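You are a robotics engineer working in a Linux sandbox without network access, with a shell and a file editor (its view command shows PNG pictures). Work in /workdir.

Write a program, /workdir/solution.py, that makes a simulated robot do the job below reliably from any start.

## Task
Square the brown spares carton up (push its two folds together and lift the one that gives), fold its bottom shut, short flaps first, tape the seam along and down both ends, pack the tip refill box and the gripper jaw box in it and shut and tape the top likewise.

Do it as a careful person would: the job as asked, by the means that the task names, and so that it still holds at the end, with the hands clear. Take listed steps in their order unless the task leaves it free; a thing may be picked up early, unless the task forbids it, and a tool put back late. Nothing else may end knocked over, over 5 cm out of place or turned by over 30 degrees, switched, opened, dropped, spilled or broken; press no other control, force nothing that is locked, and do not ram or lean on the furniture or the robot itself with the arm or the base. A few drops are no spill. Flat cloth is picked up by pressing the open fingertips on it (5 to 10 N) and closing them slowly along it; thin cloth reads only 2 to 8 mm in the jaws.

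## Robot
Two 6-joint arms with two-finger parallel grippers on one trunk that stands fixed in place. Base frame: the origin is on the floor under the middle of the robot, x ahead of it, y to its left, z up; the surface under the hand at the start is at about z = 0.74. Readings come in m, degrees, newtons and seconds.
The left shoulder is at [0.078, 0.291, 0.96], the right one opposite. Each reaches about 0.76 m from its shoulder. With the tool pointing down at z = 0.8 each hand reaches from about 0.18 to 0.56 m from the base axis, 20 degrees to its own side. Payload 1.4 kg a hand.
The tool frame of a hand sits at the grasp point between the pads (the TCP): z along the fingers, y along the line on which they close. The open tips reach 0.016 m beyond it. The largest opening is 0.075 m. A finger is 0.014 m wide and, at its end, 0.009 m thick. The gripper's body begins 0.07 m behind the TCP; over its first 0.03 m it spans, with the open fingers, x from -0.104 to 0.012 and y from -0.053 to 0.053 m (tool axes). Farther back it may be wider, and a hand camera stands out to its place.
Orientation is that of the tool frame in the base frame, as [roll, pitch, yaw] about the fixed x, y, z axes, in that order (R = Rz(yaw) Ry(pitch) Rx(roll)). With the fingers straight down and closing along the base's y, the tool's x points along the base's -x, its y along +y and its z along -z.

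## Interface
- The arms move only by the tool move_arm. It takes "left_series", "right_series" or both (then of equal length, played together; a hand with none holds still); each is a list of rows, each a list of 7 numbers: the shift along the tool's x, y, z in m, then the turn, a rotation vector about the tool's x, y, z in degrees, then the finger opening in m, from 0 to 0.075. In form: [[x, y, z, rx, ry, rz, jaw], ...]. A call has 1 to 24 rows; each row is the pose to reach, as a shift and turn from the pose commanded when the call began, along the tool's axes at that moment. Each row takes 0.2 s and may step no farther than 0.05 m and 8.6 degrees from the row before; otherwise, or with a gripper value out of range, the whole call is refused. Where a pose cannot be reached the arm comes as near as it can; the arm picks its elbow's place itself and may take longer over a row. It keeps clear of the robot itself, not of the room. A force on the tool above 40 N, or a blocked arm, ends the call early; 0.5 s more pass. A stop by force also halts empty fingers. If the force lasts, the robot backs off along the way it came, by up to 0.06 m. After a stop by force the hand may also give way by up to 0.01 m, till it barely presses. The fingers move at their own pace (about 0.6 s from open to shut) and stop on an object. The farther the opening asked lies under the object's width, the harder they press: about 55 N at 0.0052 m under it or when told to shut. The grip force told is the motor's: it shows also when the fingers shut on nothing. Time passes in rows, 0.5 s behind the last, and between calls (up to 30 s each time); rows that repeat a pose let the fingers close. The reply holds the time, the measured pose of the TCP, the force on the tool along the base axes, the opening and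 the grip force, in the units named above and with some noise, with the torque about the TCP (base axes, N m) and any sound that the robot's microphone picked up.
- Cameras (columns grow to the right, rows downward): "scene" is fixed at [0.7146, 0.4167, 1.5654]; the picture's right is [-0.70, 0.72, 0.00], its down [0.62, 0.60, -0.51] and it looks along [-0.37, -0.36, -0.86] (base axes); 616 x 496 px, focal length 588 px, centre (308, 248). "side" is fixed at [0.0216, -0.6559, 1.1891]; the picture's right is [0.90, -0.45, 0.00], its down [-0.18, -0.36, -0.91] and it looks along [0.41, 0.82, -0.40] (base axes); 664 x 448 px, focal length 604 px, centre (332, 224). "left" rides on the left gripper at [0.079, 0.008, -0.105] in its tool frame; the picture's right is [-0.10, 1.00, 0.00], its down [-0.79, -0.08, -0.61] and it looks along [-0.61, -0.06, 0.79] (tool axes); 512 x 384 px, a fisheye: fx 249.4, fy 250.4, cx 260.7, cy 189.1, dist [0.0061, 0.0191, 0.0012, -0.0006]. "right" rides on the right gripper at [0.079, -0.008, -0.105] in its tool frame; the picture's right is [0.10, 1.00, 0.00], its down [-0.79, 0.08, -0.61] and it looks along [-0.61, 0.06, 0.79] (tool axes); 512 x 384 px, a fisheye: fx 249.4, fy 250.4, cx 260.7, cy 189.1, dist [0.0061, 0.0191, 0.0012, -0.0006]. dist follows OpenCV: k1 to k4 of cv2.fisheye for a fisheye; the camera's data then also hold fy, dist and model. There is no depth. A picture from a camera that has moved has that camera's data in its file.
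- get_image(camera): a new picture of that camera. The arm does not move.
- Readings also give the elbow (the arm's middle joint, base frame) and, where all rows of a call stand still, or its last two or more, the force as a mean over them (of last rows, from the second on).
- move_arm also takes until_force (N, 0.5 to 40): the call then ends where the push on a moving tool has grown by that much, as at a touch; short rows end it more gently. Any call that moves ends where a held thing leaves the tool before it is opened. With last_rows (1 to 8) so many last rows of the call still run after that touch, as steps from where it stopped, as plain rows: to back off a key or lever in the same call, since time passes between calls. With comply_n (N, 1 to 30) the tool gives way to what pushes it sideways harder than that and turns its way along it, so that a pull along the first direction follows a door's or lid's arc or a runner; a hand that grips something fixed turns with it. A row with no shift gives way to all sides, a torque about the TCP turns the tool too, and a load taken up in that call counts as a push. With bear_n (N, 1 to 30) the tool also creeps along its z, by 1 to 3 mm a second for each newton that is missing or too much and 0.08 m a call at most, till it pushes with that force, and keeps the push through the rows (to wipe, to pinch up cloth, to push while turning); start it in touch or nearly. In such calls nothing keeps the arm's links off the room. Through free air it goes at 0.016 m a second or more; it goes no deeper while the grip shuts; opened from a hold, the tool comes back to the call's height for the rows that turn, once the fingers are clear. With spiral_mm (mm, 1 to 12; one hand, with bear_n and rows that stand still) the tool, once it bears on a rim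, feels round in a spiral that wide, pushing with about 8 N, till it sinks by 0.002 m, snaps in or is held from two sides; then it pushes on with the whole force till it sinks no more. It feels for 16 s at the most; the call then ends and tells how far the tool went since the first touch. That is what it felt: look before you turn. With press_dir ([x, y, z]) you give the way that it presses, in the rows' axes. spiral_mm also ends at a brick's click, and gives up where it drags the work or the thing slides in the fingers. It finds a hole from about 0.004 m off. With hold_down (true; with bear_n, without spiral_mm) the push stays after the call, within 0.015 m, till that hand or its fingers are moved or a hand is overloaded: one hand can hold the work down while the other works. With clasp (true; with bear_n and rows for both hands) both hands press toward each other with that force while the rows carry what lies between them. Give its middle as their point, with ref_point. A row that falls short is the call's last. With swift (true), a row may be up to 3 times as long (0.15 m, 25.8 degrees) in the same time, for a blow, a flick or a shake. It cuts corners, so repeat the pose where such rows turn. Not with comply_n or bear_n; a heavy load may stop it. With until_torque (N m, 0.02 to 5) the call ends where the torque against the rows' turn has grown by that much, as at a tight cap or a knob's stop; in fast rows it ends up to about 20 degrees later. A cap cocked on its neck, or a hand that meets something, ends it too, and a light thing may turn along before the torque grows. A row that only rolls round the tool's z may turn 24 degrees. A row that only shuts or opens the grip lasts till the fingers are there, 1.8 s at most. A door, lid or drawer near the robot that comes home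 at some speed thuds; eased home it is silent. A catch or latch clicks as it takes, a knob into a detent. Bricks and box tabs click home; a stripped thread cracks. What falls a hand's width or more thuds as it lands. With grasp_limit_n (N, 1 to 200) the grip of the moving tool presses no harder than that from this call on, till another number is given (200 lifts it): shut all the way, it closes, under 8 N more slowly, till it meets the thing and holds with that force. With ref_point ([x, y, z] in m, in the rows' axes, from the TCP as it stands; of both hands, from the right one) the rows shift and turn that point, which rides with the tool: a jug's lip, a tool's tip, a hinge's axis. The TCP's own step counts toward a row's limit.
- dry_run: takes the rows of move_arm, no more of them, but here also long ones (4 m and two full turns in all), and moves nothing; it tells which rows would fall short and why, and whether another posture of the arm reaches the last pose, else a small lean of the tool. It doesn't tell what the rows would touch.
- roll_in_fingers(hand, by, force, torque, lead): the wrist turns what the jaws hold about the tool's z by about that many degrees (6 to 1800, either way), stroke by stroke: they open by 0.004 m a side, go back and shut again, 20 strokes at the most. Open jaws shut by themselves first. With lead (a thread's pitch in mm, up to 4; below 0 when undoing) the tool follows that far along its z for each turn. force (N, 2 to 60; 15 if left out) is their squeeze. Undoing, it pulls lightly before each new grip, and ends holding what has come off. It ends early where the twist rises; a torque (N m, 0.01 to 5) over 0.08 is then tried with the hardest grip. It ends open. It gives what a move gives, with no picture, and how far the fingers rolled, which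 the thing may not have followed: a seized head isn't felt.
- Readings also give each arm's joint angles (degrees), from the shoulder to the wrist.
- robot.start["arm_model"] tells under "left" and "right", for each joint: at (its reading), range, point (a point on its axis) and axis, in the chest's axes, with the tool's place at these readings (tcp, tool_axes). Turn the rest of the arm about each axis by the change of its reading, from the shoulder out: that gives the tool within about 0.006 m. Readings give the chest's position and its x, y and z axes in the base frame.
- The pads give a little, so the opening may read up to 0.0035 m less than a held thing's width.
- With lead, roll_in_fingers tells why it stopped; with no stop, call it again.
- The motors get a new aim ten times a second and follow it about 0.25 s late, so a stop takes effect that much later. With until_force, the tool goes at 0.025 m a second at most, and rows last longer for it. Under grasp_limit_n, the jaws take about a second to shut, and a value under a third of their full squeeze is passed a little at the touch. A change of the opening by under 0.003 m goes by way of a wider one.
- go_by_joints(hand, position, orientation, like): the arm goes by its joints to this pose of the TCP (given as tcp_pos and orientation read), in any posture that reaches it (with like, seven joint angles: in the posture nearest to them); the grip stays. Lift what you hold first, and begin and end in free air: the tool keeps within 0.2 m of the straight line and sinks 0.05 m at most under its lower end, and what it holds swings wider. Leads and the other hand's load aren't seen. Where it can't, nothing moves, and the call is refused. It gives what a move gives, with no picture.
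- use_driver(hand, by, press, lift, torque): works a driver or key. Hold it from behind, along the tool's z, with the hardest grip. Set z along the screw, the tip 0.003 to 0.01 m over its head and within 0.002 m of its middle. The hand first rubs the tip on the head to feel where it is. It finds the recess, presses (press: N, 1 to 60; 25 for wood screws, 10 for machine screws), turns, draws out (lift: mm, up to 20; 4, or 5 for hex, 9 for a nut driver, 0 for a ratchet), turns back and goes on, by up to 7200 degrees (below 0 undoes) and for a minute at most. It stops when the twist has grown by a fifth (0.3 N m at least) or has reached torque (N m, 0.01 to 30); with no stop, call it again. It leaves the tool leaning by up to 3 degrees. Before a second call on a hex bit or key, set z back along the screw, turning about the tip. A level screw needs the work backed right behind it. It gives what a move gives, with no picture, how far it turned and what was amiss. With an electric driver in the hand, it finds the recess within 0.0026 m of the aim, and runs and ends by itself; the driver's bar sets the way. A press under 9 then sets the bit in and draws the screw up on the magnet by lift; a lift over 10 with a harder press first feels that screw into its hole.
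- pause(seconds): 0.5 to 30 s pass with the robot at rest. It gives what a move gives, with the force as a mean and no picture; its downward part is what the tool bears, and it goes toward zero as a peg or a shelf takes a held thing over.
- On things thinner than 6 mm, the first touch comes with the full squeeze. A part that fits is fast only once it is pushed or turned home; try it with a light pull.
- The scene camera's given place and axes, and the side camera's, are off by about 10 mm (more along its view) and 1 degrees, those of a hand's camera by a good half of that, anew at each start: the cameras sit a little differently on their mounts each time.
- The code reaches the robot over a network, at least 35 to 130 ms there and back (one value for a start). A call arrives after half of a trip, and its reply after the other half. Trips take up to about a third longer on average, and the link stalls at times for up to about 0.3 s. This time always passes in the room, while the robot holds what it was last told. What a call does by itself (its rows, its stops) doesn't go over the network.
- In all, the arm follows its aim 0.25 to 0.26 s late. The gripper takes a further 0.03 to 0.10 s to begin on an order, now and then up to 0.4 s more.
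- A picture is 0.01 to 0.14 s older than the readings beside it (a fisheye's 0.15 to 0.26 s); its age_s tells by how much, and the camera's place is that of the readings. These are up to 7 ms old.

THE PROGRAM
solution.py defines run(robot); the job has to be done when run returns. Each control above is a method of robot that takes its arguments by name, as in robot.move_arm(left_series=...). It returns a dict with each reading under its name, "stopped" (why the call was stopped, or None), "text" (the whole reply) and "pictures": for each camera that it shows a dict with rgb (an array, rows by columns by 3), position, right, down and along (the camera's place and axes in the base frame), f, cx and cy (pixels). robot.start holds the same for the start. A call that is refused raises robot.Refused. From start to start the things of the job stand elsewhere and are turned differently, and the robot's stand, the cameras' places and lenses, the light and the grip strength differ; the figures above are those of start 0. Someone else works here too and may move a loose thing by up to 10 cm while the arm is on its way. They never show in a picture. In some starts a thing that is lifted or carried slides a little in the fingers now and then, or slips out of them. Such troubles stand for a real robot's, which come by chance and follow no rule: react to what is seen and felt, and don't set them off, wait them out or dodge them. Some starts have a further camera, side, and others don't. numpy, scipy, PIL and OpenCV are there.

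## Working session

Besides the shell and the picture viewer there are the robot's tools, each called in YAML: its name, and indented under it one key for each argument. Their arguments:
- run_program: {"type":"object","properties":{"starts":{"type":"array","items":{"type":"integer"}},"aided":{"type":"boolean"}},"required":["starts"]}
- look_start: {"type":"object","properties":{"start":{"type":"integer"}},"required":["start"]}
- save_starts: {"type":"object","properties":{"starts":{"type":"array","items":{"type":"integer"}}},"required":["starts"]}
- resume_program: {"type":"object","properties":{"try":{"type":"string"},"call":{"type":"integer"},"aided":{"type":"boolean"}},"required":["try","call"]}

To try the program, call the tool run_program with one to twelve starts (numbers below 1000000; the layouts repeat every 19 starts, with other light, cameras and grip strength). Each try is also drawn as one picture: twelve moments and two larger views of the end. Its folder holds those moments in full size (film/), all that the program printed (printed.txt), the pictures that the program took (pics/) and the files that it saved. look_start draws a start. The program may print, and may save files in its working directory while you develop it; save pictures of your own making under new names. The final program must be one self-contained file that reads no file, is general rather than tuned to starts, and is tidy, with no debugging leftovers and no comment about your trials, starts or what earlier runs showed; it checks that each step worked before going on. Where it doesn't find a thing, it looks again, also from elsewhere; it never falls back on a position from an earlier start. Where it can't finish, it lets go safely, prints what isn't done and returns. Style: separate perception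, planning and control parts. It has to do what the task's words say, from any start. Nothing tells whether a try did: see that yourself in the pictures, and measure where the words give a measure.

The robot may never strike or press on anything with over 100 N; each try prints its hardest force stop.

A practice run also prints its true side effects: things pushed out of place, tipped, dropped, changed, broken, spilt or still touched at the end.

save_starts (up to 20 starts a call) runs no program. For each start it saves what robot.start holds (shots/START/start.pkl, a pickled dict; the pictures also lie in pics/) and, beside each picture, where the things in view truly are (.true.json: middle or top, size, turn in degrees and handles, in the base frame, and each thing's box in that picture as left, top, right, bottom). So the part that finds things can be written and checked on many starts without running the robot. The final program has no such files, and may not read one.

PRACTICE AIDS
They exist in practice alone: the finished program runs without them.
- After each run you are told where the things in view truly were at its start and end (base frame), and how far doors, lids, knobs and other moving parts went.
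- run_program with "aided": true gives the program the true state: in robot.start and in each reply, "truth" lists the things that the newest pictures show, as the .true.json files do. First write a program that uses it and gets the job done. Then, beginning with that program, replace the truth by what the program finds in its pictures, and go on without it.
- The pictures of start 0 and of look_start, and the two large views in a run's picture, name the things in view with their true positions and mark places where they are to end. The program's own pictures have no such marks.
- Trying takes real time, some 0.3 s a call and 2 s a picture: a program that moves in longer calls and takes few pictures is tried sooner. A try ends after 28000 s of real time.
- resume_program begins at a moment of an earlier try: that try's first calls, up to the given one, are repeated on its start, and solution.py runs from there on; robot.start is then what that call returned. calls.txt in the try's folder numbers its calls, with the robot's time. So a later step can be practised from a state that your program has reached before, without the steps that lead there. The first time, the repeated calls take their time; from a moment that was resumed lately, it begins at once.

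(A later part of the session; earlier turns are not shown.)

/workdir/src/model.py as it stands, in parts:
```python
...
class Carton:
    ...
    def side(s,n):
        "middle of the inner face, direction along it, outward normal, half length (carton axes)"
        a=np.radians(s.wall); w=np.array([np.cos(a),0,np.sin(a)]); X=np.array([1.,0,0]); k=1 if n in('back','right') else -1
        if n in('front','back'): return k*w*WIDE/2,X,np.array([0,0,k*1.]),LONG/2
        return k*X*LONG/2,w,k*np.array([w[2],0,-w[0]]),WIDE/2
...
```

View /workdir/tmp/a.png

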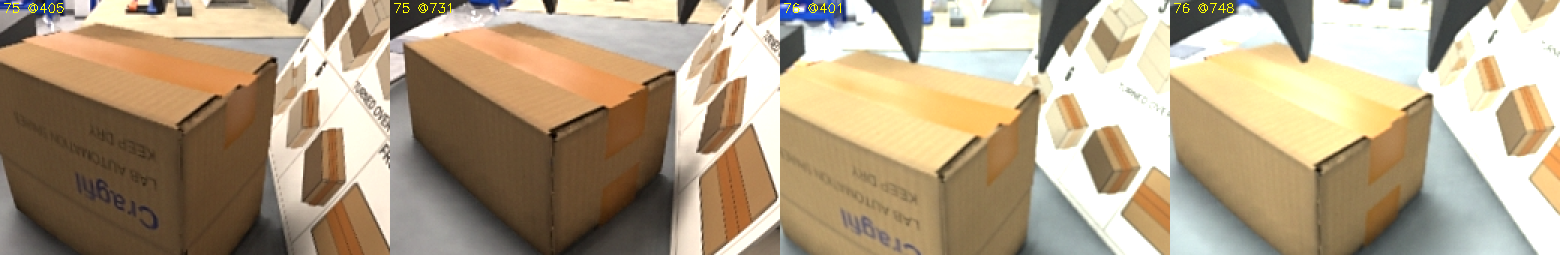

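```bash
cd /workdir; grep -n -E "^def |^class |^# " solution.py | sed -n 1,260p | cut -c1-110 | tr '\n' ';' | cut -c1-9000
```

```text
19:# ======================================================================================================;20:# Geometry;21:# ======================================================================================================;27:def sin(degrees):;31:def cos(degrees):;35:def length(vectors):;39:def unit(vectors):;44:def wrapped(degrees, period=360):;48:def skew(v):;52:def rot(axis, degrees):;57:def rotvec(R):;61:def axes(z, x):;68:def pose(R=np.eye(3), p=NONE):;74:def level(p, yaw):;78:def inv(T):;82:def apply(T, points):;86:def shifted(T, by):;90:def yaw_of(T):;94:def twist(step):;99:def untwist(T):;103:def between(A, B, share):;107:def apart(A, B):;113:# ======================================================================================================;114:# Models;115:# ======================================================================================================;138:def placed_spheres(T, spheres):;142:class Kinematics:;214:class Solid:;246:def block(x, y, z, colour=None):;250:def disc(radius, height, colour=None):;258:# The ways in which a thing may be off, and how far; in the fingers they count along the tool's axes.;264:# How a thing is held: its width between the fingers, the grip's force, its weight and where that acts, an;268:class Thing:;321:def solids_of(things):;333:class Carton(Thing):;395:class Box(Thing):;417:class Gun(Thing):;452:def leaflet():;458:# ======================================================================================================;459:# Perception;460:# ======================================================================================================;462:# Hue and saturation are the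 angle and the length of (log R/G, log G/B), with the table taken as a grey of;463:# The contrast is the mix of red, green and blue that falls at the edge of a patch.;477:def sample(image, pixels):;482:def nearest_solid(solids, origin, rays):;486:def nearest_sphere(spheres, origin, rays):;493:def camera_pose(data):;497:class Picture:;582:def marks_of(thing):;587:def blends(colour, background):;592:def outline(picture, thing, others):;622:def find_edges(picture, points, outward, colours, window):;653:def camera_effects(picture, points, worth):;659:def robust_step(effects, misses, scales, state):;672:def fit(pictures, things, freedoms, others=(), reach=0.025):;719:def filling(solids):;731:def depth_of(picture, solids):;737:def search(pictures, thing, others, region, yaws, count=3):;768:def colour_votes(pictures, colour, spots, others):;782:def search_postures(pictures, thing, others, count=5):;827:def cover(picture, carton, others):;833:def with_short_flaps(pictures, carton, guesses, others):;842:def locate(pictures, guesses, others, region=None, turn=180):;885:def seen_grasp(picture, mount, thing, grasp):;893:def in_view(picture, points, solids):;899:def taped_shares(pictures, carton, others):;922:def colour_share(picture, box):;928:def shows_inside(picture, carton, box):;940:def sight(picture, carton, camera, q=None):;948:# Stretches of an open finger's outline as its own camera sees them, and the side on which the finger ends;954:def sight_fingers(picture, hand):;974:def calibrate(kinematics, mounts, sightings, carton):;1014:class Cameras:;1052:# ======================================================================================================;1053:# Planning;1054:# ======================================================================================================;1068:#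 Where a hand's camera may stand as seen from what it looks at: the distance, and pairs of an azimuth,;1069:# counted toward the hand's side, and an elevation.;1075:class Aim:;1082:def as_aim(pose_or_aim):;1086:# ------------------------------------------------------------------------------------------ free ways;1088:class Space:;1103:def gap_between(these, those):;1108:def route(arm, other, goal, space, chance, clearance=0.025):;1144:def comfort(arm, poses, space=None, jaw=0.0):;1155:# ------------------------------------------------------------------------------------------ viewpoints;1157:def gaze(target, azimuth, elevation, distance, roll):;1164:def hiding(spheres, camera, marks):;1169:def viewpoints(arm, target, space, other_arm, scene_camera, bearings=None):;1186:def at_rest(hand, ahead=0.3, aside=0.3):;1190:def out_of_sight(arm, camera, thing, space):;1199:def calibration_poses(arm, other, target, space, count=9):;1219:# ------------------------------------------------------------------------------------------ grasps;1221:def fingertips(point, z, x, reach=0.010):;1227:def slanted(point, out, tilt):;1232:def gun_grasp(tilt=12, turn=0, along=0.0, roll=0):;1238:def swinging_over(gun):;1257:def swing_comfort(arm, gun, space):;1264:def box_grasp(box, pitch, along=0.0, roll=0):;1269:def turned_round(box):;1273:def opening_for(thing):;1277:def grasp_comfort(arm, thing, grasp, space):;1282:def placing_comfort(arm, thing, grasp, space):;1288:def best_grasp(arm, choices, space):;1296:def packing_grasps(box, hand, place):;1302:def moving_grasps(thing):;1314:def footprint(*things):;1318:def clearance(these, those):;1328:def parking_places(thing, taken, most_turn):;1341:# ------------------------------------------------------------------------------------------ the carton;1343:def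 edge_on(footing, hand, along, height, tilt, across=0.0):;1350:def dragging(footing, height, press=0, across=0.0):;1356:def dragging_line(arms, start, goal):;1365:class Folds:;1405:def rolling(carton, goal, forward):;1425:def can_roll(arms, carton):;1432:def carrying(arms, carton, goal):;1457:def flap_axes(inward, angle):;1462:def on_short_flap(rim, hand, angle, push=0, gap=0.0):;1471:def in_short_flap(rim, hand, angle, push=0, gap=0.0, height=0.0):;1480:def on_long_flap(rim, wall, angle, push=0, gap=0.0, radius=0.052):;1489:def astride_back_flap(rim, across, height, jaw, pull=0):;1494:def against_front_wall(rim, gap, push=0):;1498:def pinching(rim, hand, height, jaw, wall=90):;1505:def on_both_flaps(rim, angle, press=0, height=0.0):;1512:def beside_seam(rim, along, across, height=0.0, press=0):;1518:def gun_on_seam(rim, along, height, lean):;1523:def last_lean(arm, rim):;1532:def taping_place(leaflets):;1541:def floor_of(carton):;1545:def leaning(hand, tilt, pitch):;1550:def beside_box(carton, hand, across, height, tilt, pitch=0):;1556:def in_carton(carton, box, hand, along, across, height, tilt, pitch):;1562:# ======================================================================================================;1563:# Control;1564:# ======================================================================================================;1575:class Interrupted(Exception):;1579:class Arm:;1658:class Rig:;1800:# ======================================================================================================;1801:# The job;1802:# ======================================================================================================;1807:# Where a thing is searched for, and how far it may be turned; others may lie anywhere and anyhow.;1811:class Failed(Exception):;1815:def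 near(T, place, shift=0.025, turn=7):;1819:class Workplace:;2087:class Job(Workplace):;2648:def run(robot):;
```

```bash
cd /workdir && sed -n 893,921p solution.py; sed -n 1518,1540p solution.py; grep -n "    def " solution.py | sed -n '/def find/,$p' | tail -70 | cut -c1-90 | tr '\n' ';'
```

```text
def in_view(picture, points, solids):
    origin = picture.T[:3, 3]
    free = nearest_solid(solids, origin, unit(points - origin)) > length(points - origin) - 0.012
    return picture.sees(points) & free


def taped_shares(pictures, carton, others):
    """How much tape shows on the left wall, the seam and the right wall; nan where no picture can tell.

    Tape is known as a band of its width whose colour differs from that of the board on both sides of it.
    """
    rim, solids, shares = carton.rim(), solids_of([carton, *others]), []
    pictures = [picture.seen_from(T) for picture, T in zip(pictures, fit(pictures, [carton], [{}], others).cameras)]
    wall = np.c_[np.full(10, LONG / 2 + BOARD), np.zeros(10), np.linspace(-0.008, -0.03, 10)]
    for line, out in ((wall * [-1, 1, 1], -X), (np.linspace([-0.09, 0, BOARD], [0.09, 0, BOARD], 19), Z), (wall, X)):
        votes = np.full((1 + len(pictures), len(line)), -1)
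        lanes = [apply(rim, line + across * Y) for across in np.linspace(-0.042, 0.042, 29)]
        for vote, picture in zip(votes, pictures):
            seen = np.all([in_view(picture, lane, solids) for lane in lanes[::7]], axis=0)
            seen &= unit(picture.T[:3, 3] - lanes[14]) @ rim[:3, :3] @ out > 0.25
            colours = np.log(sample(picture.rgb, np.array([picture.project(lane) for lane in lanes])))
            near, far = colours[4:13] - colours[:9], colours[16:25] - colours[20:]
            steps = (near * far).sum(axis=2) / np.maximum(length(near), length(far)).clip(1e-3)
            vote[seen] = (steps.max(axis=0) > 0.055)[seen]
        votes = votes.max(axis=0)
        shares.append(votes[votes >= 0].mean() if (votes >= 0).mean() > 0.5 else np.nan)
    return np.array(shares)


def gun_on_seam(rim, along, height, lean):
    """The gun with its roller over the seam, leading toward the left wall; its handle leans that way."""
    return rim @ pose(rot(Y, -lean) @ np.column_stack([X, Z, -Y]), [along, 0, BOARD + height])


def last_lean(arm, rim):
    """How far the gun leans at the left wall: so far that its blade keeps off, if the wrist has the room for that."""
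    def room(lean):
        q = arm.kinematics.solve(gun_on_seam(rim, -0.13, -0.014, lean) @ arm.load.grasp, arm.q_aim)[0]
        return Space([]).gaps(arm.kinematics.spheres(q - arm.offsets, 0)[:-UPPER_ARM]).min()

    return next((lean for lean in (47, 45, 43) if room(lean) > 0.014), 41)


def taping_place(leaflets):
    """The first of some handy places at which the gun keeps clear of the leaflet, or else the clearest."""
    def gap(place):
        spheres = placed_spheres(gun_on_seam(shifted(place, 0.105 * Z), 0.135, -0.05, -8), GUN_SPHERES)
        return Space(solids_of(leaflets)).gaps(spheres)[:-len(ROBOT_STAND) - 1].min(initial=0.012)

    return max(TAPING_PLACES, key=gap)


1961:    def pick(self, hand, thing, grasp):;1969:    def measure_grasp(self, hand):;1976:    def release(self, hand, jaw):;1982:    def put(self, hand, thing):;1992:    def leave(self, hand, thing):;1999:    def laid(self, hand, thing, grasp):;2005:    def free_place(self, hand, thing, grasp, taken, suits=lambda place: True, most_tu;2018:    def moving_grasp(self, hand, name):;2024:    def shift(self, name, taken, suits=lambda place: True):;2026:        def within_reach(place):;2040:    def put_back(self, hand, taken=()):;2046:    def back_off(self):;2062:    def retreat(self, hand):;2069:    def look_after(self, name, hands):;2073:    def attempt(self, step, tries=10):;2090:    def __init__(self, robot):;2095:    def carton(self):;2098:    def steps(self):;2107:    def approach(self, left, right):;2116:    def view_ends(self, choice=0):;2121:    def withdraw(self):;2126:    def make_room(self, *more):;2134:    def square_up(self):;2144:    def drag(self):;2157:    def push_folds(self):;2173:    def feel_folds(self, folds):;2192:    def lift_fold(self, folds):;2203:    def raise_walls(self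, folds, least_tilt):;2223:    def stand(self, upward):;2235:    def roll(self, goal, forward):;2248:    def bring(self, place, *leeway):;2258:    def carry(self, goal):;2269:    def swing(self, goal):;2284:    def set_square(self):;2293:    def true_up(self, goal):;2298:        def aims(share, height, jaw):;2311:    def turn_over(self):;2317:    def close_end(self):;2325:    def fold_flaps(self):;2339:    def fold_short_flaps(self):;2344:        def aims(angle, push=0, gap=0.0):;2358:    def bend_front_flap(self):;2363:        def steady(pull=0):;2379:    def bend_back_flap(self):;2393:    def on_seam(self, along, height, lean, forward=0.0, upward=0.0):;2399:    def take_gun(self):;2403:        def ease(gun):;2425:    def swing_gun_over(self):;2433:    def tape(self):;2445:    def hold_flaps(self):;2453:    def start_strip(self):;2470:    def run_strip(self, lean):;2477:    def end_strip(self, lean):;2495:    def stow_gun(self):;2497:        def stowed():;2508:    def check_tape(self):;2525:    def splay(self):;2529:        def aims(*place, **more):;2541:    def open_wide(self):;2546:    def take_box(self, name, along):;2548:        def grasp_of(box):;2552:        def suits(place):;2562:    def pack(self, name, along, across, tilt):;2571:        def inside(share, height, lean=0.0):;2589:    def draw_out(self, hand, box, grasp, way):;2603:    def note_packed(self, name):;2608:    def look_after(self, name, hands):;2617:    def push_aside(self):;2619:        def tips(*place, **more):;2637:    def let_go(self):;
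```

```bash
cd /workdir && python3 - <<'E'
import glob,cv2,numpy as np,json,os
# find hand pictures that look at the leaflet from close, for reading it again
fs=sorted(glob.glob('runs/087_start7[27]/pics/*side.png')+glob.glob('start0/pics/000_*.png'))
print(len(fs)); print(fs[:8])
E
ls tmp | grep -i leaf; ls | head -60
```

```text
6
['runs/087_start72/pics/000_side.png', 'runs/087_start77/pics/000_side.png', 'start0/pics/000_left.png', 'start0/pics/000_right.png', 'start0/pics/000_scene.png', 'start0/pics/000_side.png']
build.sh
cal.py
cal2.py
dev.py
exp1.py
exp10.py
exp11.py
exp12.py
exp13.py
exp14.py
exp15.py
exp16.py
exp17.py
exp18.py
exp19.py
exp2.py
exp20.py
exp21.py
exp22.py
exp23.py
exp24.py
exp25.py
exp26.py
exp27.py
exp28.py
exp29.py
exp2_sq.py
exp3.py
exp30.py
exp4.py
exp5.py
exp6.py
exp7.py
exp8.py
exp9.py
exp9_pop.py
fitf.py
fitk.py
lg.py
lg.sh
lgs.sh
mk.sh
mock.py
pics
runs
s
s_bak11
s_bak12
s_bak13
s_bak14
s_bak15
s_bak16
sh.py
shots
solution.py
src
start0
sub.py
t
```

```bash
cd /workdir && sed -n 2433,2524p solution.py; python3 - <<'E'
import cv2,numpy as np
a=cv2.imread('/workdir/runs/087_start77/pics/000_side.png'); b=cv2.imread('/workdir/runs/087_start77/pics/000_right.png'); c=cv2.imread('/workdir/runs/087_start77/pics/000_left.png')
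ims=[cv2.resize(x,(int(x.shape[1]*448/x.shape[0]),448)) for x in (a,b[::-1,::-1],c[::-1,::-1])]
cv2.imwrite('/workdir/tmp/a.png',np.hstack(ims))
E
```

```text
    def tape(self):
        """Holds the long flaps shut and lays one strip up the right wall, along the seam and down the left wall."""
        self.take_gun()
        self.go('right', self.on_seam(0.145, 0.04, -8))
        self.rig.move(right=self.on_seam(0.145, 0.03, -8), speed=0.04)
        self.measure_grasp('right')
        self.hold_flaps()
        self.start_strip()
        lean = last_lean(self.arms['right'], self.carton.rim())
        self.run_strip(lean)
        self.end_strip(lean)

    def hold_flaps(self):
        rim = self.carton.rim()
        self.approach(on_both_flaps(rim, 50, height=0.03), None)
        self.expect(self.carton.folded(front=90, back=90))
        self.rig.move([on_both_flaps(rim, angle, 15 * sin(angle) * (angle > 50)) for angle in range(50, 91, 10)],
                      speed=0.04)
        self.confirm(CARTON)

    def start_strip(self):
        """Rolls up the right wall, harder if the tape isn't heard to unwind, and on till the tape holds the flaps."""
        rig, gun, rim = self.rig, self.on_seam, self.carton.rim()
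        for push in (5.5, 7, 8.5):
            rig.heard()
            rig.move(right=[gun(0.138, -0.01, -8), gun(0.135, -0.046, -8)], speed=0.06)
            rig.move(right=[gun(AT_WALL, -0.045, -8), gun(AT_WALL, -0.042, -8, push)], speed=0.04, hold=3)
            rig.move(right=gun(AT_WALL, -0.012, -8, push, 1), speed=0.03)
            if 'rip' in rig.heard():
                break
        rig.move(right=[gun(AT_WALL, -0.008, -8, 2, 1), gun(AT_WALL, 0.02, -8, 0, 1), gun(0.10, 0.02, -8),
                        gun(0.098, ROLLER, -8, 1, -10), gun(0.03, ROLLER, -18, 1.5, -10)], speed=0.04)
        held = self.arms['left'].aim
        rig.move(Aim(), speed=0.04)
        rig.move([shifted(held, rim[:3, :3] @ step) for step in ([-0.01, 0, 0.03], [-0.03, 0.08, 0.03])])
        rig.move(beside_seam(rim, -0.04, 0.095, 0.025), by_joints=True)

    def run_strip(self, lean):
        """Rolls along the rest of the seam; the left hand then holds the carton down beside it."""
        rig, gun, rim = self.rig, self.on_seam, self.carton.rim()
        rig.move(right=[gun(-0.04, ROLLER, 18, 1.5, -9.5), gun(-0.09, ROLLER, lean, 1.5, -8)], speed=0.04)
        rig.move([beside_seam(rim, -0.02, 0.055, 0.015), beside_seam(rim, -0.02, 0.043)], speed=0.08)
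        rig.move(beside_seam(rim, -0.02, 0.043, press=15), speed=0.04)

    def end_strip(self, lean):
        """Rolls round the last edge and down the left wall, and tips the gun till its blade is heard to cut."""
        rig, gun = self.rig, self.on_seam
        rig.move(right=[gun(-0.105, ROLLER, lean, 1.5, -7), gun(-0.108, ROLLER, lean, 1, -1), gun(-0.13, 0.01, lean, 1),
                        gun(-0.13, -0.014, lean), gun(-AT_WALL, -0.014, lean), gun(-AT_WALL, -0.014, lean, -5.5)],
                 speed=0.04, hold=2)
        rig.move(right=gun(-AT_WALL, -0.042, lean, -5.5, -1), speed=0.03)
        rig.heard()
        for lean in (38, 30, 20):
            rig.move(right=gun(-AT_WALL, -0.042, lean, -4), speed=0.04)
            if 'snap' in rig.heard():
                break
        self.strip_laid = True
        rig.move(right=[gun(-AT_WALL, -0.042, lean), gun(-0.136, -0.04, lean), gun(-0.138, -0.04, 35)], speed=0.06)
        rig.move([Aim(), shifted(self.arms['left'].aim, [-0.01, 0.01, 0.02])], speed=0.06)
        rig.travel(self.space(), at_rest('left'))
        rig.move(right=[gun(-0.138, 0.04, 30), gun(-0.05, 0.07, 0)], speed=0.1)

    def stow_gun(self):
        """Lays the gun where it was, or, while there is work to do, as near as leaves room for that."""
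        def stowed():
            return self.things[GUN].T[2, 2] > 0.99 and near(self.things[GUN].T, place.T, 0.03, 20)

        taken = [] if self.packed else [(WORK_AREA, 0)]
        place = self.free_place('right', self.homes[GUN], gun_grasp(), taken, most_turn=15)
        if self.arms['right'].load or not stowed():
            self.take_gun()
            self.put('right', place)
        if not stowed():
            raise Interrupted('the gun does not lie where it was put')

    def check_tape(self):
        """Looks whether the flaps stay shut and tape lies along the seam and down both ends."""
        pictures, least = [], 0.4 if self.poor_strips else 0.65
        self.expect(self.carton.folded(front=90, back=90), self.carton.folded(front=51, back=51))
        for choice in range(3):
            pictures += self.view_ends(choice)
            shares = taped_shares(pictures, self.find(CARTON, pictures=pictures), self.others(CARTON))
            if (shares > least).all():
                break
        self.strip_laid = False
        self.poor_strips += 1
        if min(self.carton.flap('front'), self.carton.flap('back')) < 80 or (shares <= least).any():
            raise Interrupted('the tape did not take everywhere')
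        self.poor_strips = 0

    # -------------------------------------------------------------------------------------- packing
```

View /workdir/tmp/a.png

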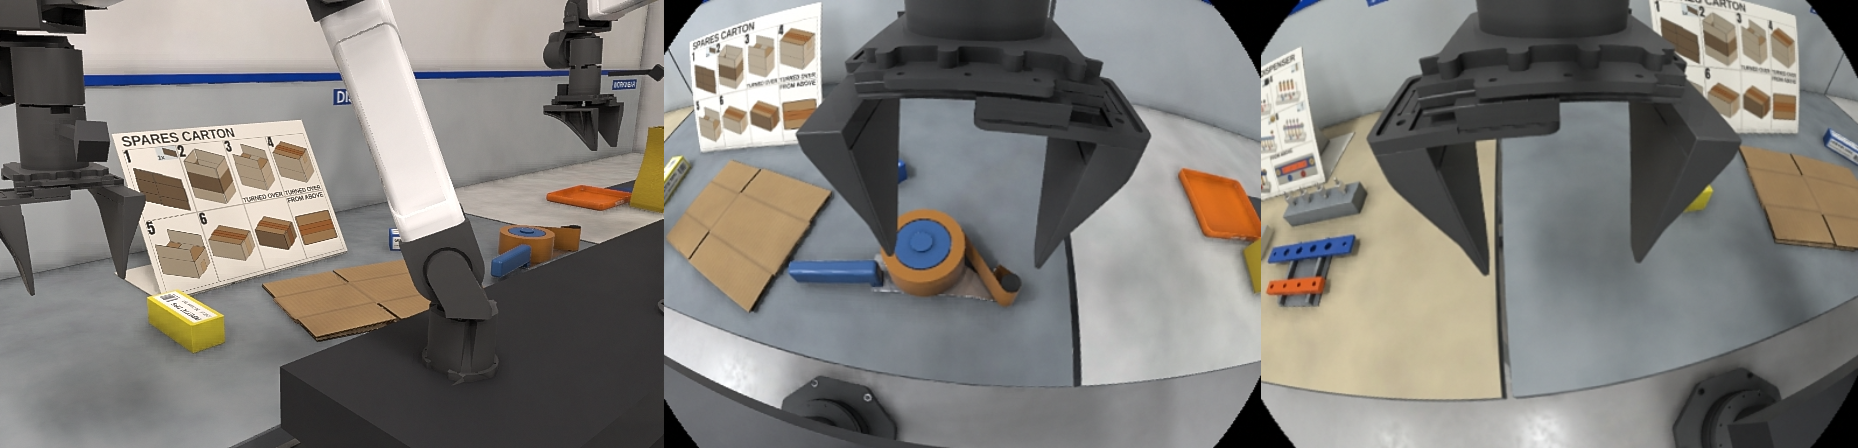

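```bash
cd /workdir && cat t/unroll.py; sed -n 333,394p solution.py; sed -n 493,581p solution.py; sed -n 668,718p solution.py
```

```text
exec(open('/workdir/t/env.py').read())
def unroll(D):
  C=D['thing']; r=fit(D['P'],[C],[ON_TABLE],D['others']); C=r.things[0]; rim=C.rim()
  s=np.arange(-0.2,0.2,0.0005); a=np.arange(-0.05,0.05,0.0005); S,A=np.meshgrid(s,a); sh=A*cos(C.angles['wall'])
  W=apply(rim,np.stack([np.clip(S,-0.109,0.109)+sh,A,BOARD-np.maximum(abs(S)-0.109,0)],-1).reshape(-1,3))
  N=np.where((abs(S)>0.109).reshape(-1,1),np.sign(S).reshape(-1,1)*rim[:3,0],Z); best=np.zeros(S.shape); out=np.zeros((*S.shape,3))
  for p,T in zip(D['P'],r.cameras):
    p.T=T; q=(in_view(p,W,C.solids())*(unit(p.T[:3,3]-W)*N).sum(1)).reshape(S.shape); q=q.mean(0,keepdims=True)*(q>0)
    im=sample(p.rgb,p.project(W).reshape(*S.shape,2))*1.2; out=np.where((q>best)[...,None],im,out); best=np.maximum(best,q)
  return np.clip(out,0,255).astype(np.uint8)
ims=[]
for a in sys.argv[1:]:
  for d in sorted(glob.glob(f'/workdir/runs/{a}*')):
    L=open(d+'/log.txt').read().split('\n')
    for i,l in enumerate(L):
      if re.match(r'\[\d+\] tape \[',l) and not(i+1<len(L) and any(re.match(r'\[\d+\] tape \[',x) for x in L[i+1:i+5])):
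        n=int(re.search(r' L(\d+) ',L[i-1]).group(1)); im=cv2.resize(unroll(look(d.split('/')[-1],n)),(520,130),interpolation=cv2.INTER_AREA); cv2.putText(im,d.split('/')[-1]+f' L{n}',(3,12),0,0.45,(0,255,255),1); ims.append(im)
while len(ims)%3 and len(ims)>3: ims.append(ims[0]*0)
Image.fromarray(np.vstack([np.hstack(ims[i:i+3]) for i in range(0,len(ims),3)])).save('/workdir/tmp/a.png')
class Carton(Thing):
    """Axes: x along the long walls to the right wall, y from the front to the back wall, z to the upper end.

    The angle 'wall' lies between the front and the left wall. A flap's angle is 0 in line with its wall
    and 90 when shut. The flat carton lies on its front wall, with the upper end toward the robot.
    """

    def __init__(self):
        super().__init__('carton', None, level(NONE, -90) @ LYING)
        self.angles = {'wall': 2.0, **{flap: 0.0 for flap in product(ENDS, WALLS)}}

    def parts(self):
        across = X * cos(self.angles['wall']) + Y * sin(self.angles['wall'])
        walls = {'front': (-across * WIDE / 2, X, -Y, LONG), 'back': (across * WIDE / 2, X, Y, LONG),
                 'left': (-X * LONG / 2, across, skew(Z) @ across, WIDE),
                 'right': (X * LONG / 2, across, -skew(Z) @ across, WIDE)}
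        parts = []
        for name, (middle, along, out, width) in walls.items():
            parts.append((block(width, 2 * HINGE[name], BOARD, 'card'),
                          pose(axes(out, along), middle + out * BOARD / 2)))
            for end, sign in ENDS.items():
                fold = self.angles[end, name]
                reach = sign * Z * cos(fold) - out * sin(fold)
                face = out * cos(fold) + sign * Z * sin(fold)
                centre = middle + sign * Z * HINGE[name] + reach * FLAP / 2 + face * BOARD / 2
                parts.append((block(width - 2 * SLOT, FLAP, BOARD, 'card'), pose(axes(face, along), centre)))
        return parts

    def freedoms(self):
        if self.angles['wall'] < 5:
            return ON_TABLE
        if abs(self.T[2, 2]) < 0.5:
            return {**ON_TABLE, 'wall': 8}
        end = 'upper' if self.T[2, 2] > 0 else 'lower'
        return {**ON_TABLE, 'wall': 4, **{(end, name): 8 for name in WALLS if self.angles[end, name] < 75}}

    def flap(self, name):
        return self.angles['upper', name]

    def laid(self, footing, wall):
        """A copy that lies on a footing with its walls at this angle."""
        return self.at(footing @ pose(p=X * cos(wall) * WIDE / 2) @ LYING, angles={'wall': wall})

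    def folded(self, **flaps):
        """A copy with the named upper flaps at other angles."""
        return self.at(angles={('upper', name): angle for name, angle in flaps.items()})

    def renamed(self):
        """The same carton with upper and lower, and front and back, exchanged."""
        angles = {(FACING[end], FACING[name]): self.angles[end, name] for end, name in product(ENDS, WALLS)}
        return self.at(self.T @ pose(rot(X, 180)), angles={'wall': 180 - self.angles['wall'], **angles})

    def footing(self):
        """Of a lying carton: a level frame on the table under the middle of the front wall."""
        middle = self.T[:3, 3] - self.T[:3, 0] * cos(self.angles['wall']) * WIDE / 2
        return level([*middle[:2], TABLE], yaw_of(self.T))

    def rim(self):
        """Of a standing carton: a level frame on its axis at the height of the upper long hinges."""
        return level(self.T[:3, 3] + Z * HINGE['front'], yaw_of(self.T))


def camera_pose(data):
    return pose(axes(data['along'], np.array(data['right'])), data['position'])


class Picture:
    """A picture with its lens, the camera's pose, how well that is known, and where the robot hides the room."""

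    def __init__(self, data, T, slack, robot, earlier_gains=()):
        self.data, self.T, self.slack = data, T, np.repeat(slack, 3)
        self.focal = np.array([data['f'], data.get('fy', data['f'])])
        self.centre = np.array([data['cx'], data['cy']])
        self.fisheye = np.r_[data['dist'][::-1], 1] if 'dist' in data else None
        rgb = cv2.GaussianBlur(data['rgb'].astype(np.float32), (0, 0), 0.7) + 3
        self.size = np.array(rgb.shape[1::-1])
        self.grid = np.stack(np.meshgrid(*(np.arange(0, n + VEIL_STEP, VEIL_STEP) for n in self.size)), axis=-1)
        self.veil = self._trace(robot)
        self.all_gains = [*earlier_gains, *self._table_gains(rgb)]
        gains = np.float32(self.all_gains or [(1, 1, 1)])
        cast, exposure = np.median(gains / gains[:, 1:2], axis=0), gains[-1, 1]     # only the exposure changes
        self.gains = cast * exposure
        self.rgb = rgb * self.gains
        red, green, blue = cv2.split(self.rgb)
        self.brightness = np.maximum(red, blue)
        self.saturation, hue = cv2.cartToPolar(np.log(red / green), np.log(green / blue), angleInDegrees=True)
        self.hue, self._masks = wrapped(hue), {}

    def _trace(self, robot):
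        rays, origin = self.rays(self.grid.reshape(-1, 2)), self.T[:3, 3]
        robot = robot[length(robot[:, :3] - origin) > robot[:, 3] + 0.028]
        robot = robot * [1, 1, 1, 1.2] + [0, 0, 0, 0.004 + self.slack[0]]
        depth = np.minimum(nearest_sphere(robot, origin, rays), nearest_solid(ROBOT_STAND, origin, rays))
        return cv2.erode(np.minimum(depth, 9).reshape(self.grid.shape[:2]), np.ones((3, 3)))

    def _table_gains(self, rgb):
        points = np.array(list(product(np.arange(0.22, 0.56, 0.01), np.arange(-0.5, 0.5, 0.01), [TABLE])))
        colours = sample(rgb, self.project(points)[None])[0][self.sees(points)]
        tints = np.log(colours / colours[:, 1:2])
        grey = colours[(abs(tints).max(axis=1) < 0.2) & (colours[:, 1] > 50)]
        return [120 / np.median(grey, axis=0)] if len(grey) > 150 else []

    def seen_from(self, T, slack=None):
        """The same picture with another pose of its camera."""
        other = copy.copy(self)
        other.T, other.slack = T, self.slack if slack is None else np.repeat(slack, 3)
        return other

    def project(self, points):
        local = (points - self.T[:3, 3]) @ self.T[:3, :3]
        if self.fisheye is None:
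            return local[:, :2] / np.maximum(local[:, 2:], 1e-3) * self.focal + self.centre
        angle = np.minimum(np.arctan2(length(local[:, :2]), local[:, 2]), 1.7)
        radius = angle * np.polyval(self.fisheye, angle ** 2)
        return unit(local[:, :2]) * radius[:, None] * self.focal + self.centre

    def rays(self, pixels):
        flat = (pixels - self.centre) / self.focal
        if self.fisheye is None:
            return unit(np.c_[flat, np.ones(len(flat))]) @ self.T[:3, :3].T
        angle = radius = length(flat)
        for _ in range(8):
            angle = radius / np.polyval(self.fisheye, angle ** 2)
        return np.c_[unit(flat) * np.sin(angle)[:, None], np.cos(angle)] @ self.T[:3, :3].T

    def sees(self, points, veil=None):
        """Which points lie in the picture and before the veil."""
        pixels = self.project(points)
        inside = ((pixels > 4) & (pixels < self.size - 5)).all(axis=1)
        column, row = np.where(inside, np.round(pixels.T / VEIL_STEP), 0).astype(int)
        return inside & ((self.veil if veil is None else veil)[row, column] > length(points - self.T[:3, 3]))

    def mask(self, colour):
        if colour not in self._masks:
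            measures = zip((self.hue, self.saturation, self.brightness), COLOURS[colour])
            self._masks[colour] = np.float32(np.all([(low <= m) & (m < high) for m, (low, high) in measures], axis=0))
        return self._masks[colour]

    def evidence(self, colour):
        """An image that is 1 on patches of a colour, with the labels on them, and -1 on bare grey."""
        patches = self.mask(colour).astype(np.uint8)
        if colour == 'paper':
            patches = cv2.morphologyEx(patches, cv2.MORPH_CLOSE, np.ones((15, 15)))
        elif colour != 'card':
            joined = cv2.dilate(cv2.medianBlur(patches, 3), np.ones((7, 7)))
            for outline in cv2.findContours(joined, cv2.RETR_EXTERNAL, cv2.CHAIN_APPROX_SIMPLE)[0]:
                cv2.fillConvexPoly(joined, cv2.convexHull(outline), 1)
            patches = cv2.erode(joined, np.ones((7, 7)))
        return np.float32(np.where(patches, 1, np.where((self.saturation < 0.13) & (self.brightness < 165), -1, -0.1)))



Fit = namedtuple('Fit', 'things cameras found expected scatter information')


def fit(pictures, things, freedoms, others=(), reach=0.025):
    """Lays the outlines of things on their edges in the pictures.

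    freedoms gives for each thing the names of what may change, with how far each is thought to be off.
    The pose of each camera gives way too, as far as its slack allows.
    """
    pictures = [copy.copy(picture) for picture in pictures]
    spreads = np.concatenate([list(free.values()) for free in freedoms] + [p.slack for p in pictures])
    starts = np.cumsum([0] + [len(free) for free in freedoms] + [6] * len(pictures))
    guesses, cameras, state = things, [p.T for p in pictures], np.zeros(len(spreads))
    for span in (reach, reach, reach / 2, reach / 4, 0, 0):
        rows, misses, owners, scales = [], [], [], []
        expected = np.zeros(len(things))
        for i, (thing, free) in enumerate(zip(things, freedoms)):
            marks = marks_of(thing)
            motions = [(marks_of(thing.nudged({name: 1e-3 * far})) - marks) / 1e-3 for name, far in free.items()]
            for j, picture in enumerate(pictures, len(things)):
                numbers, outward, colours = outline(picture, thing, [*others, *things[:i], *things[i + 1:]])
                if len(numbers) < 4:
                    continue
                distance = np.median(length(marks[numbers] - picture.T[:3, 3]))
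                window = int(np.clip(span * picture.focal[0] / distance, 3, 45))
                miss, worth = find_edges(picture, marks[numbers], outward, colours, window)
                row = np.zeros((len(numbers), len(state)))
                for k, motion in enumerate(motions):
                    row[:, starts[i] + k] = (worth * motion[numbers]).sum(axis=1)
                row[:, starts[j]:starts[j + 1]] = camera_effects(picture, marks[numbers], worth)
                seen = np.isfinite(miss)
                expected[i] += len(miss)
                rows.append(row[seen])
                misses.append(miss[seen])
                owners.append(np.full(seen.sum(), i))
                scales.append(np.full(seen.sum(), max(0.7, window / 5)))
        if not rows:
            return Fit(guesses, cameras, expected, expected, np.inf, np.zeros((len(state),) * 2))
        rows, misses, owners, scales = map(np.concatenate, (rows, misses, owners, scales))
        step, information = robust_step(rows, misses, scales, state)
        state = state + step
        changes = np.split(state * spreads, starts[1:-1])
        things = [guess.nudged(dict(zip(free, change))) for guess, free, change in zip(guesses, freedoms, changes)]
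        for picture, T, change in zip(pictures, cameras, changes[len(things):]):
            picture.T = T @ twist(change)
    found = np.bincount(owners[abs(misses - rows @ step) < 1.5], minlength=len(things))
    scatter = length(spreads[:2] * np.sqrt(np.diag(np.linalg.inv(information + np.eye(len(state))))[:2]))
    return Fit(things, [p.T for p in pictures], found, expected, scatter, information / np.outer(spreads, spreads))
```

```bash
cd /workdir && python3 - <<'E'
import cv2,numpy as np
a=cv2.imread('/workdir/runs/087_start77/pics/000_side.png')[115:300,110:355]
cv2.imwrite('/workdir/tmp/a.png',cv2.resize(a,None,fx=4,fy=4,interpolation=cv2.INTER_CUBIC))
E
```

```text
(no output)
```

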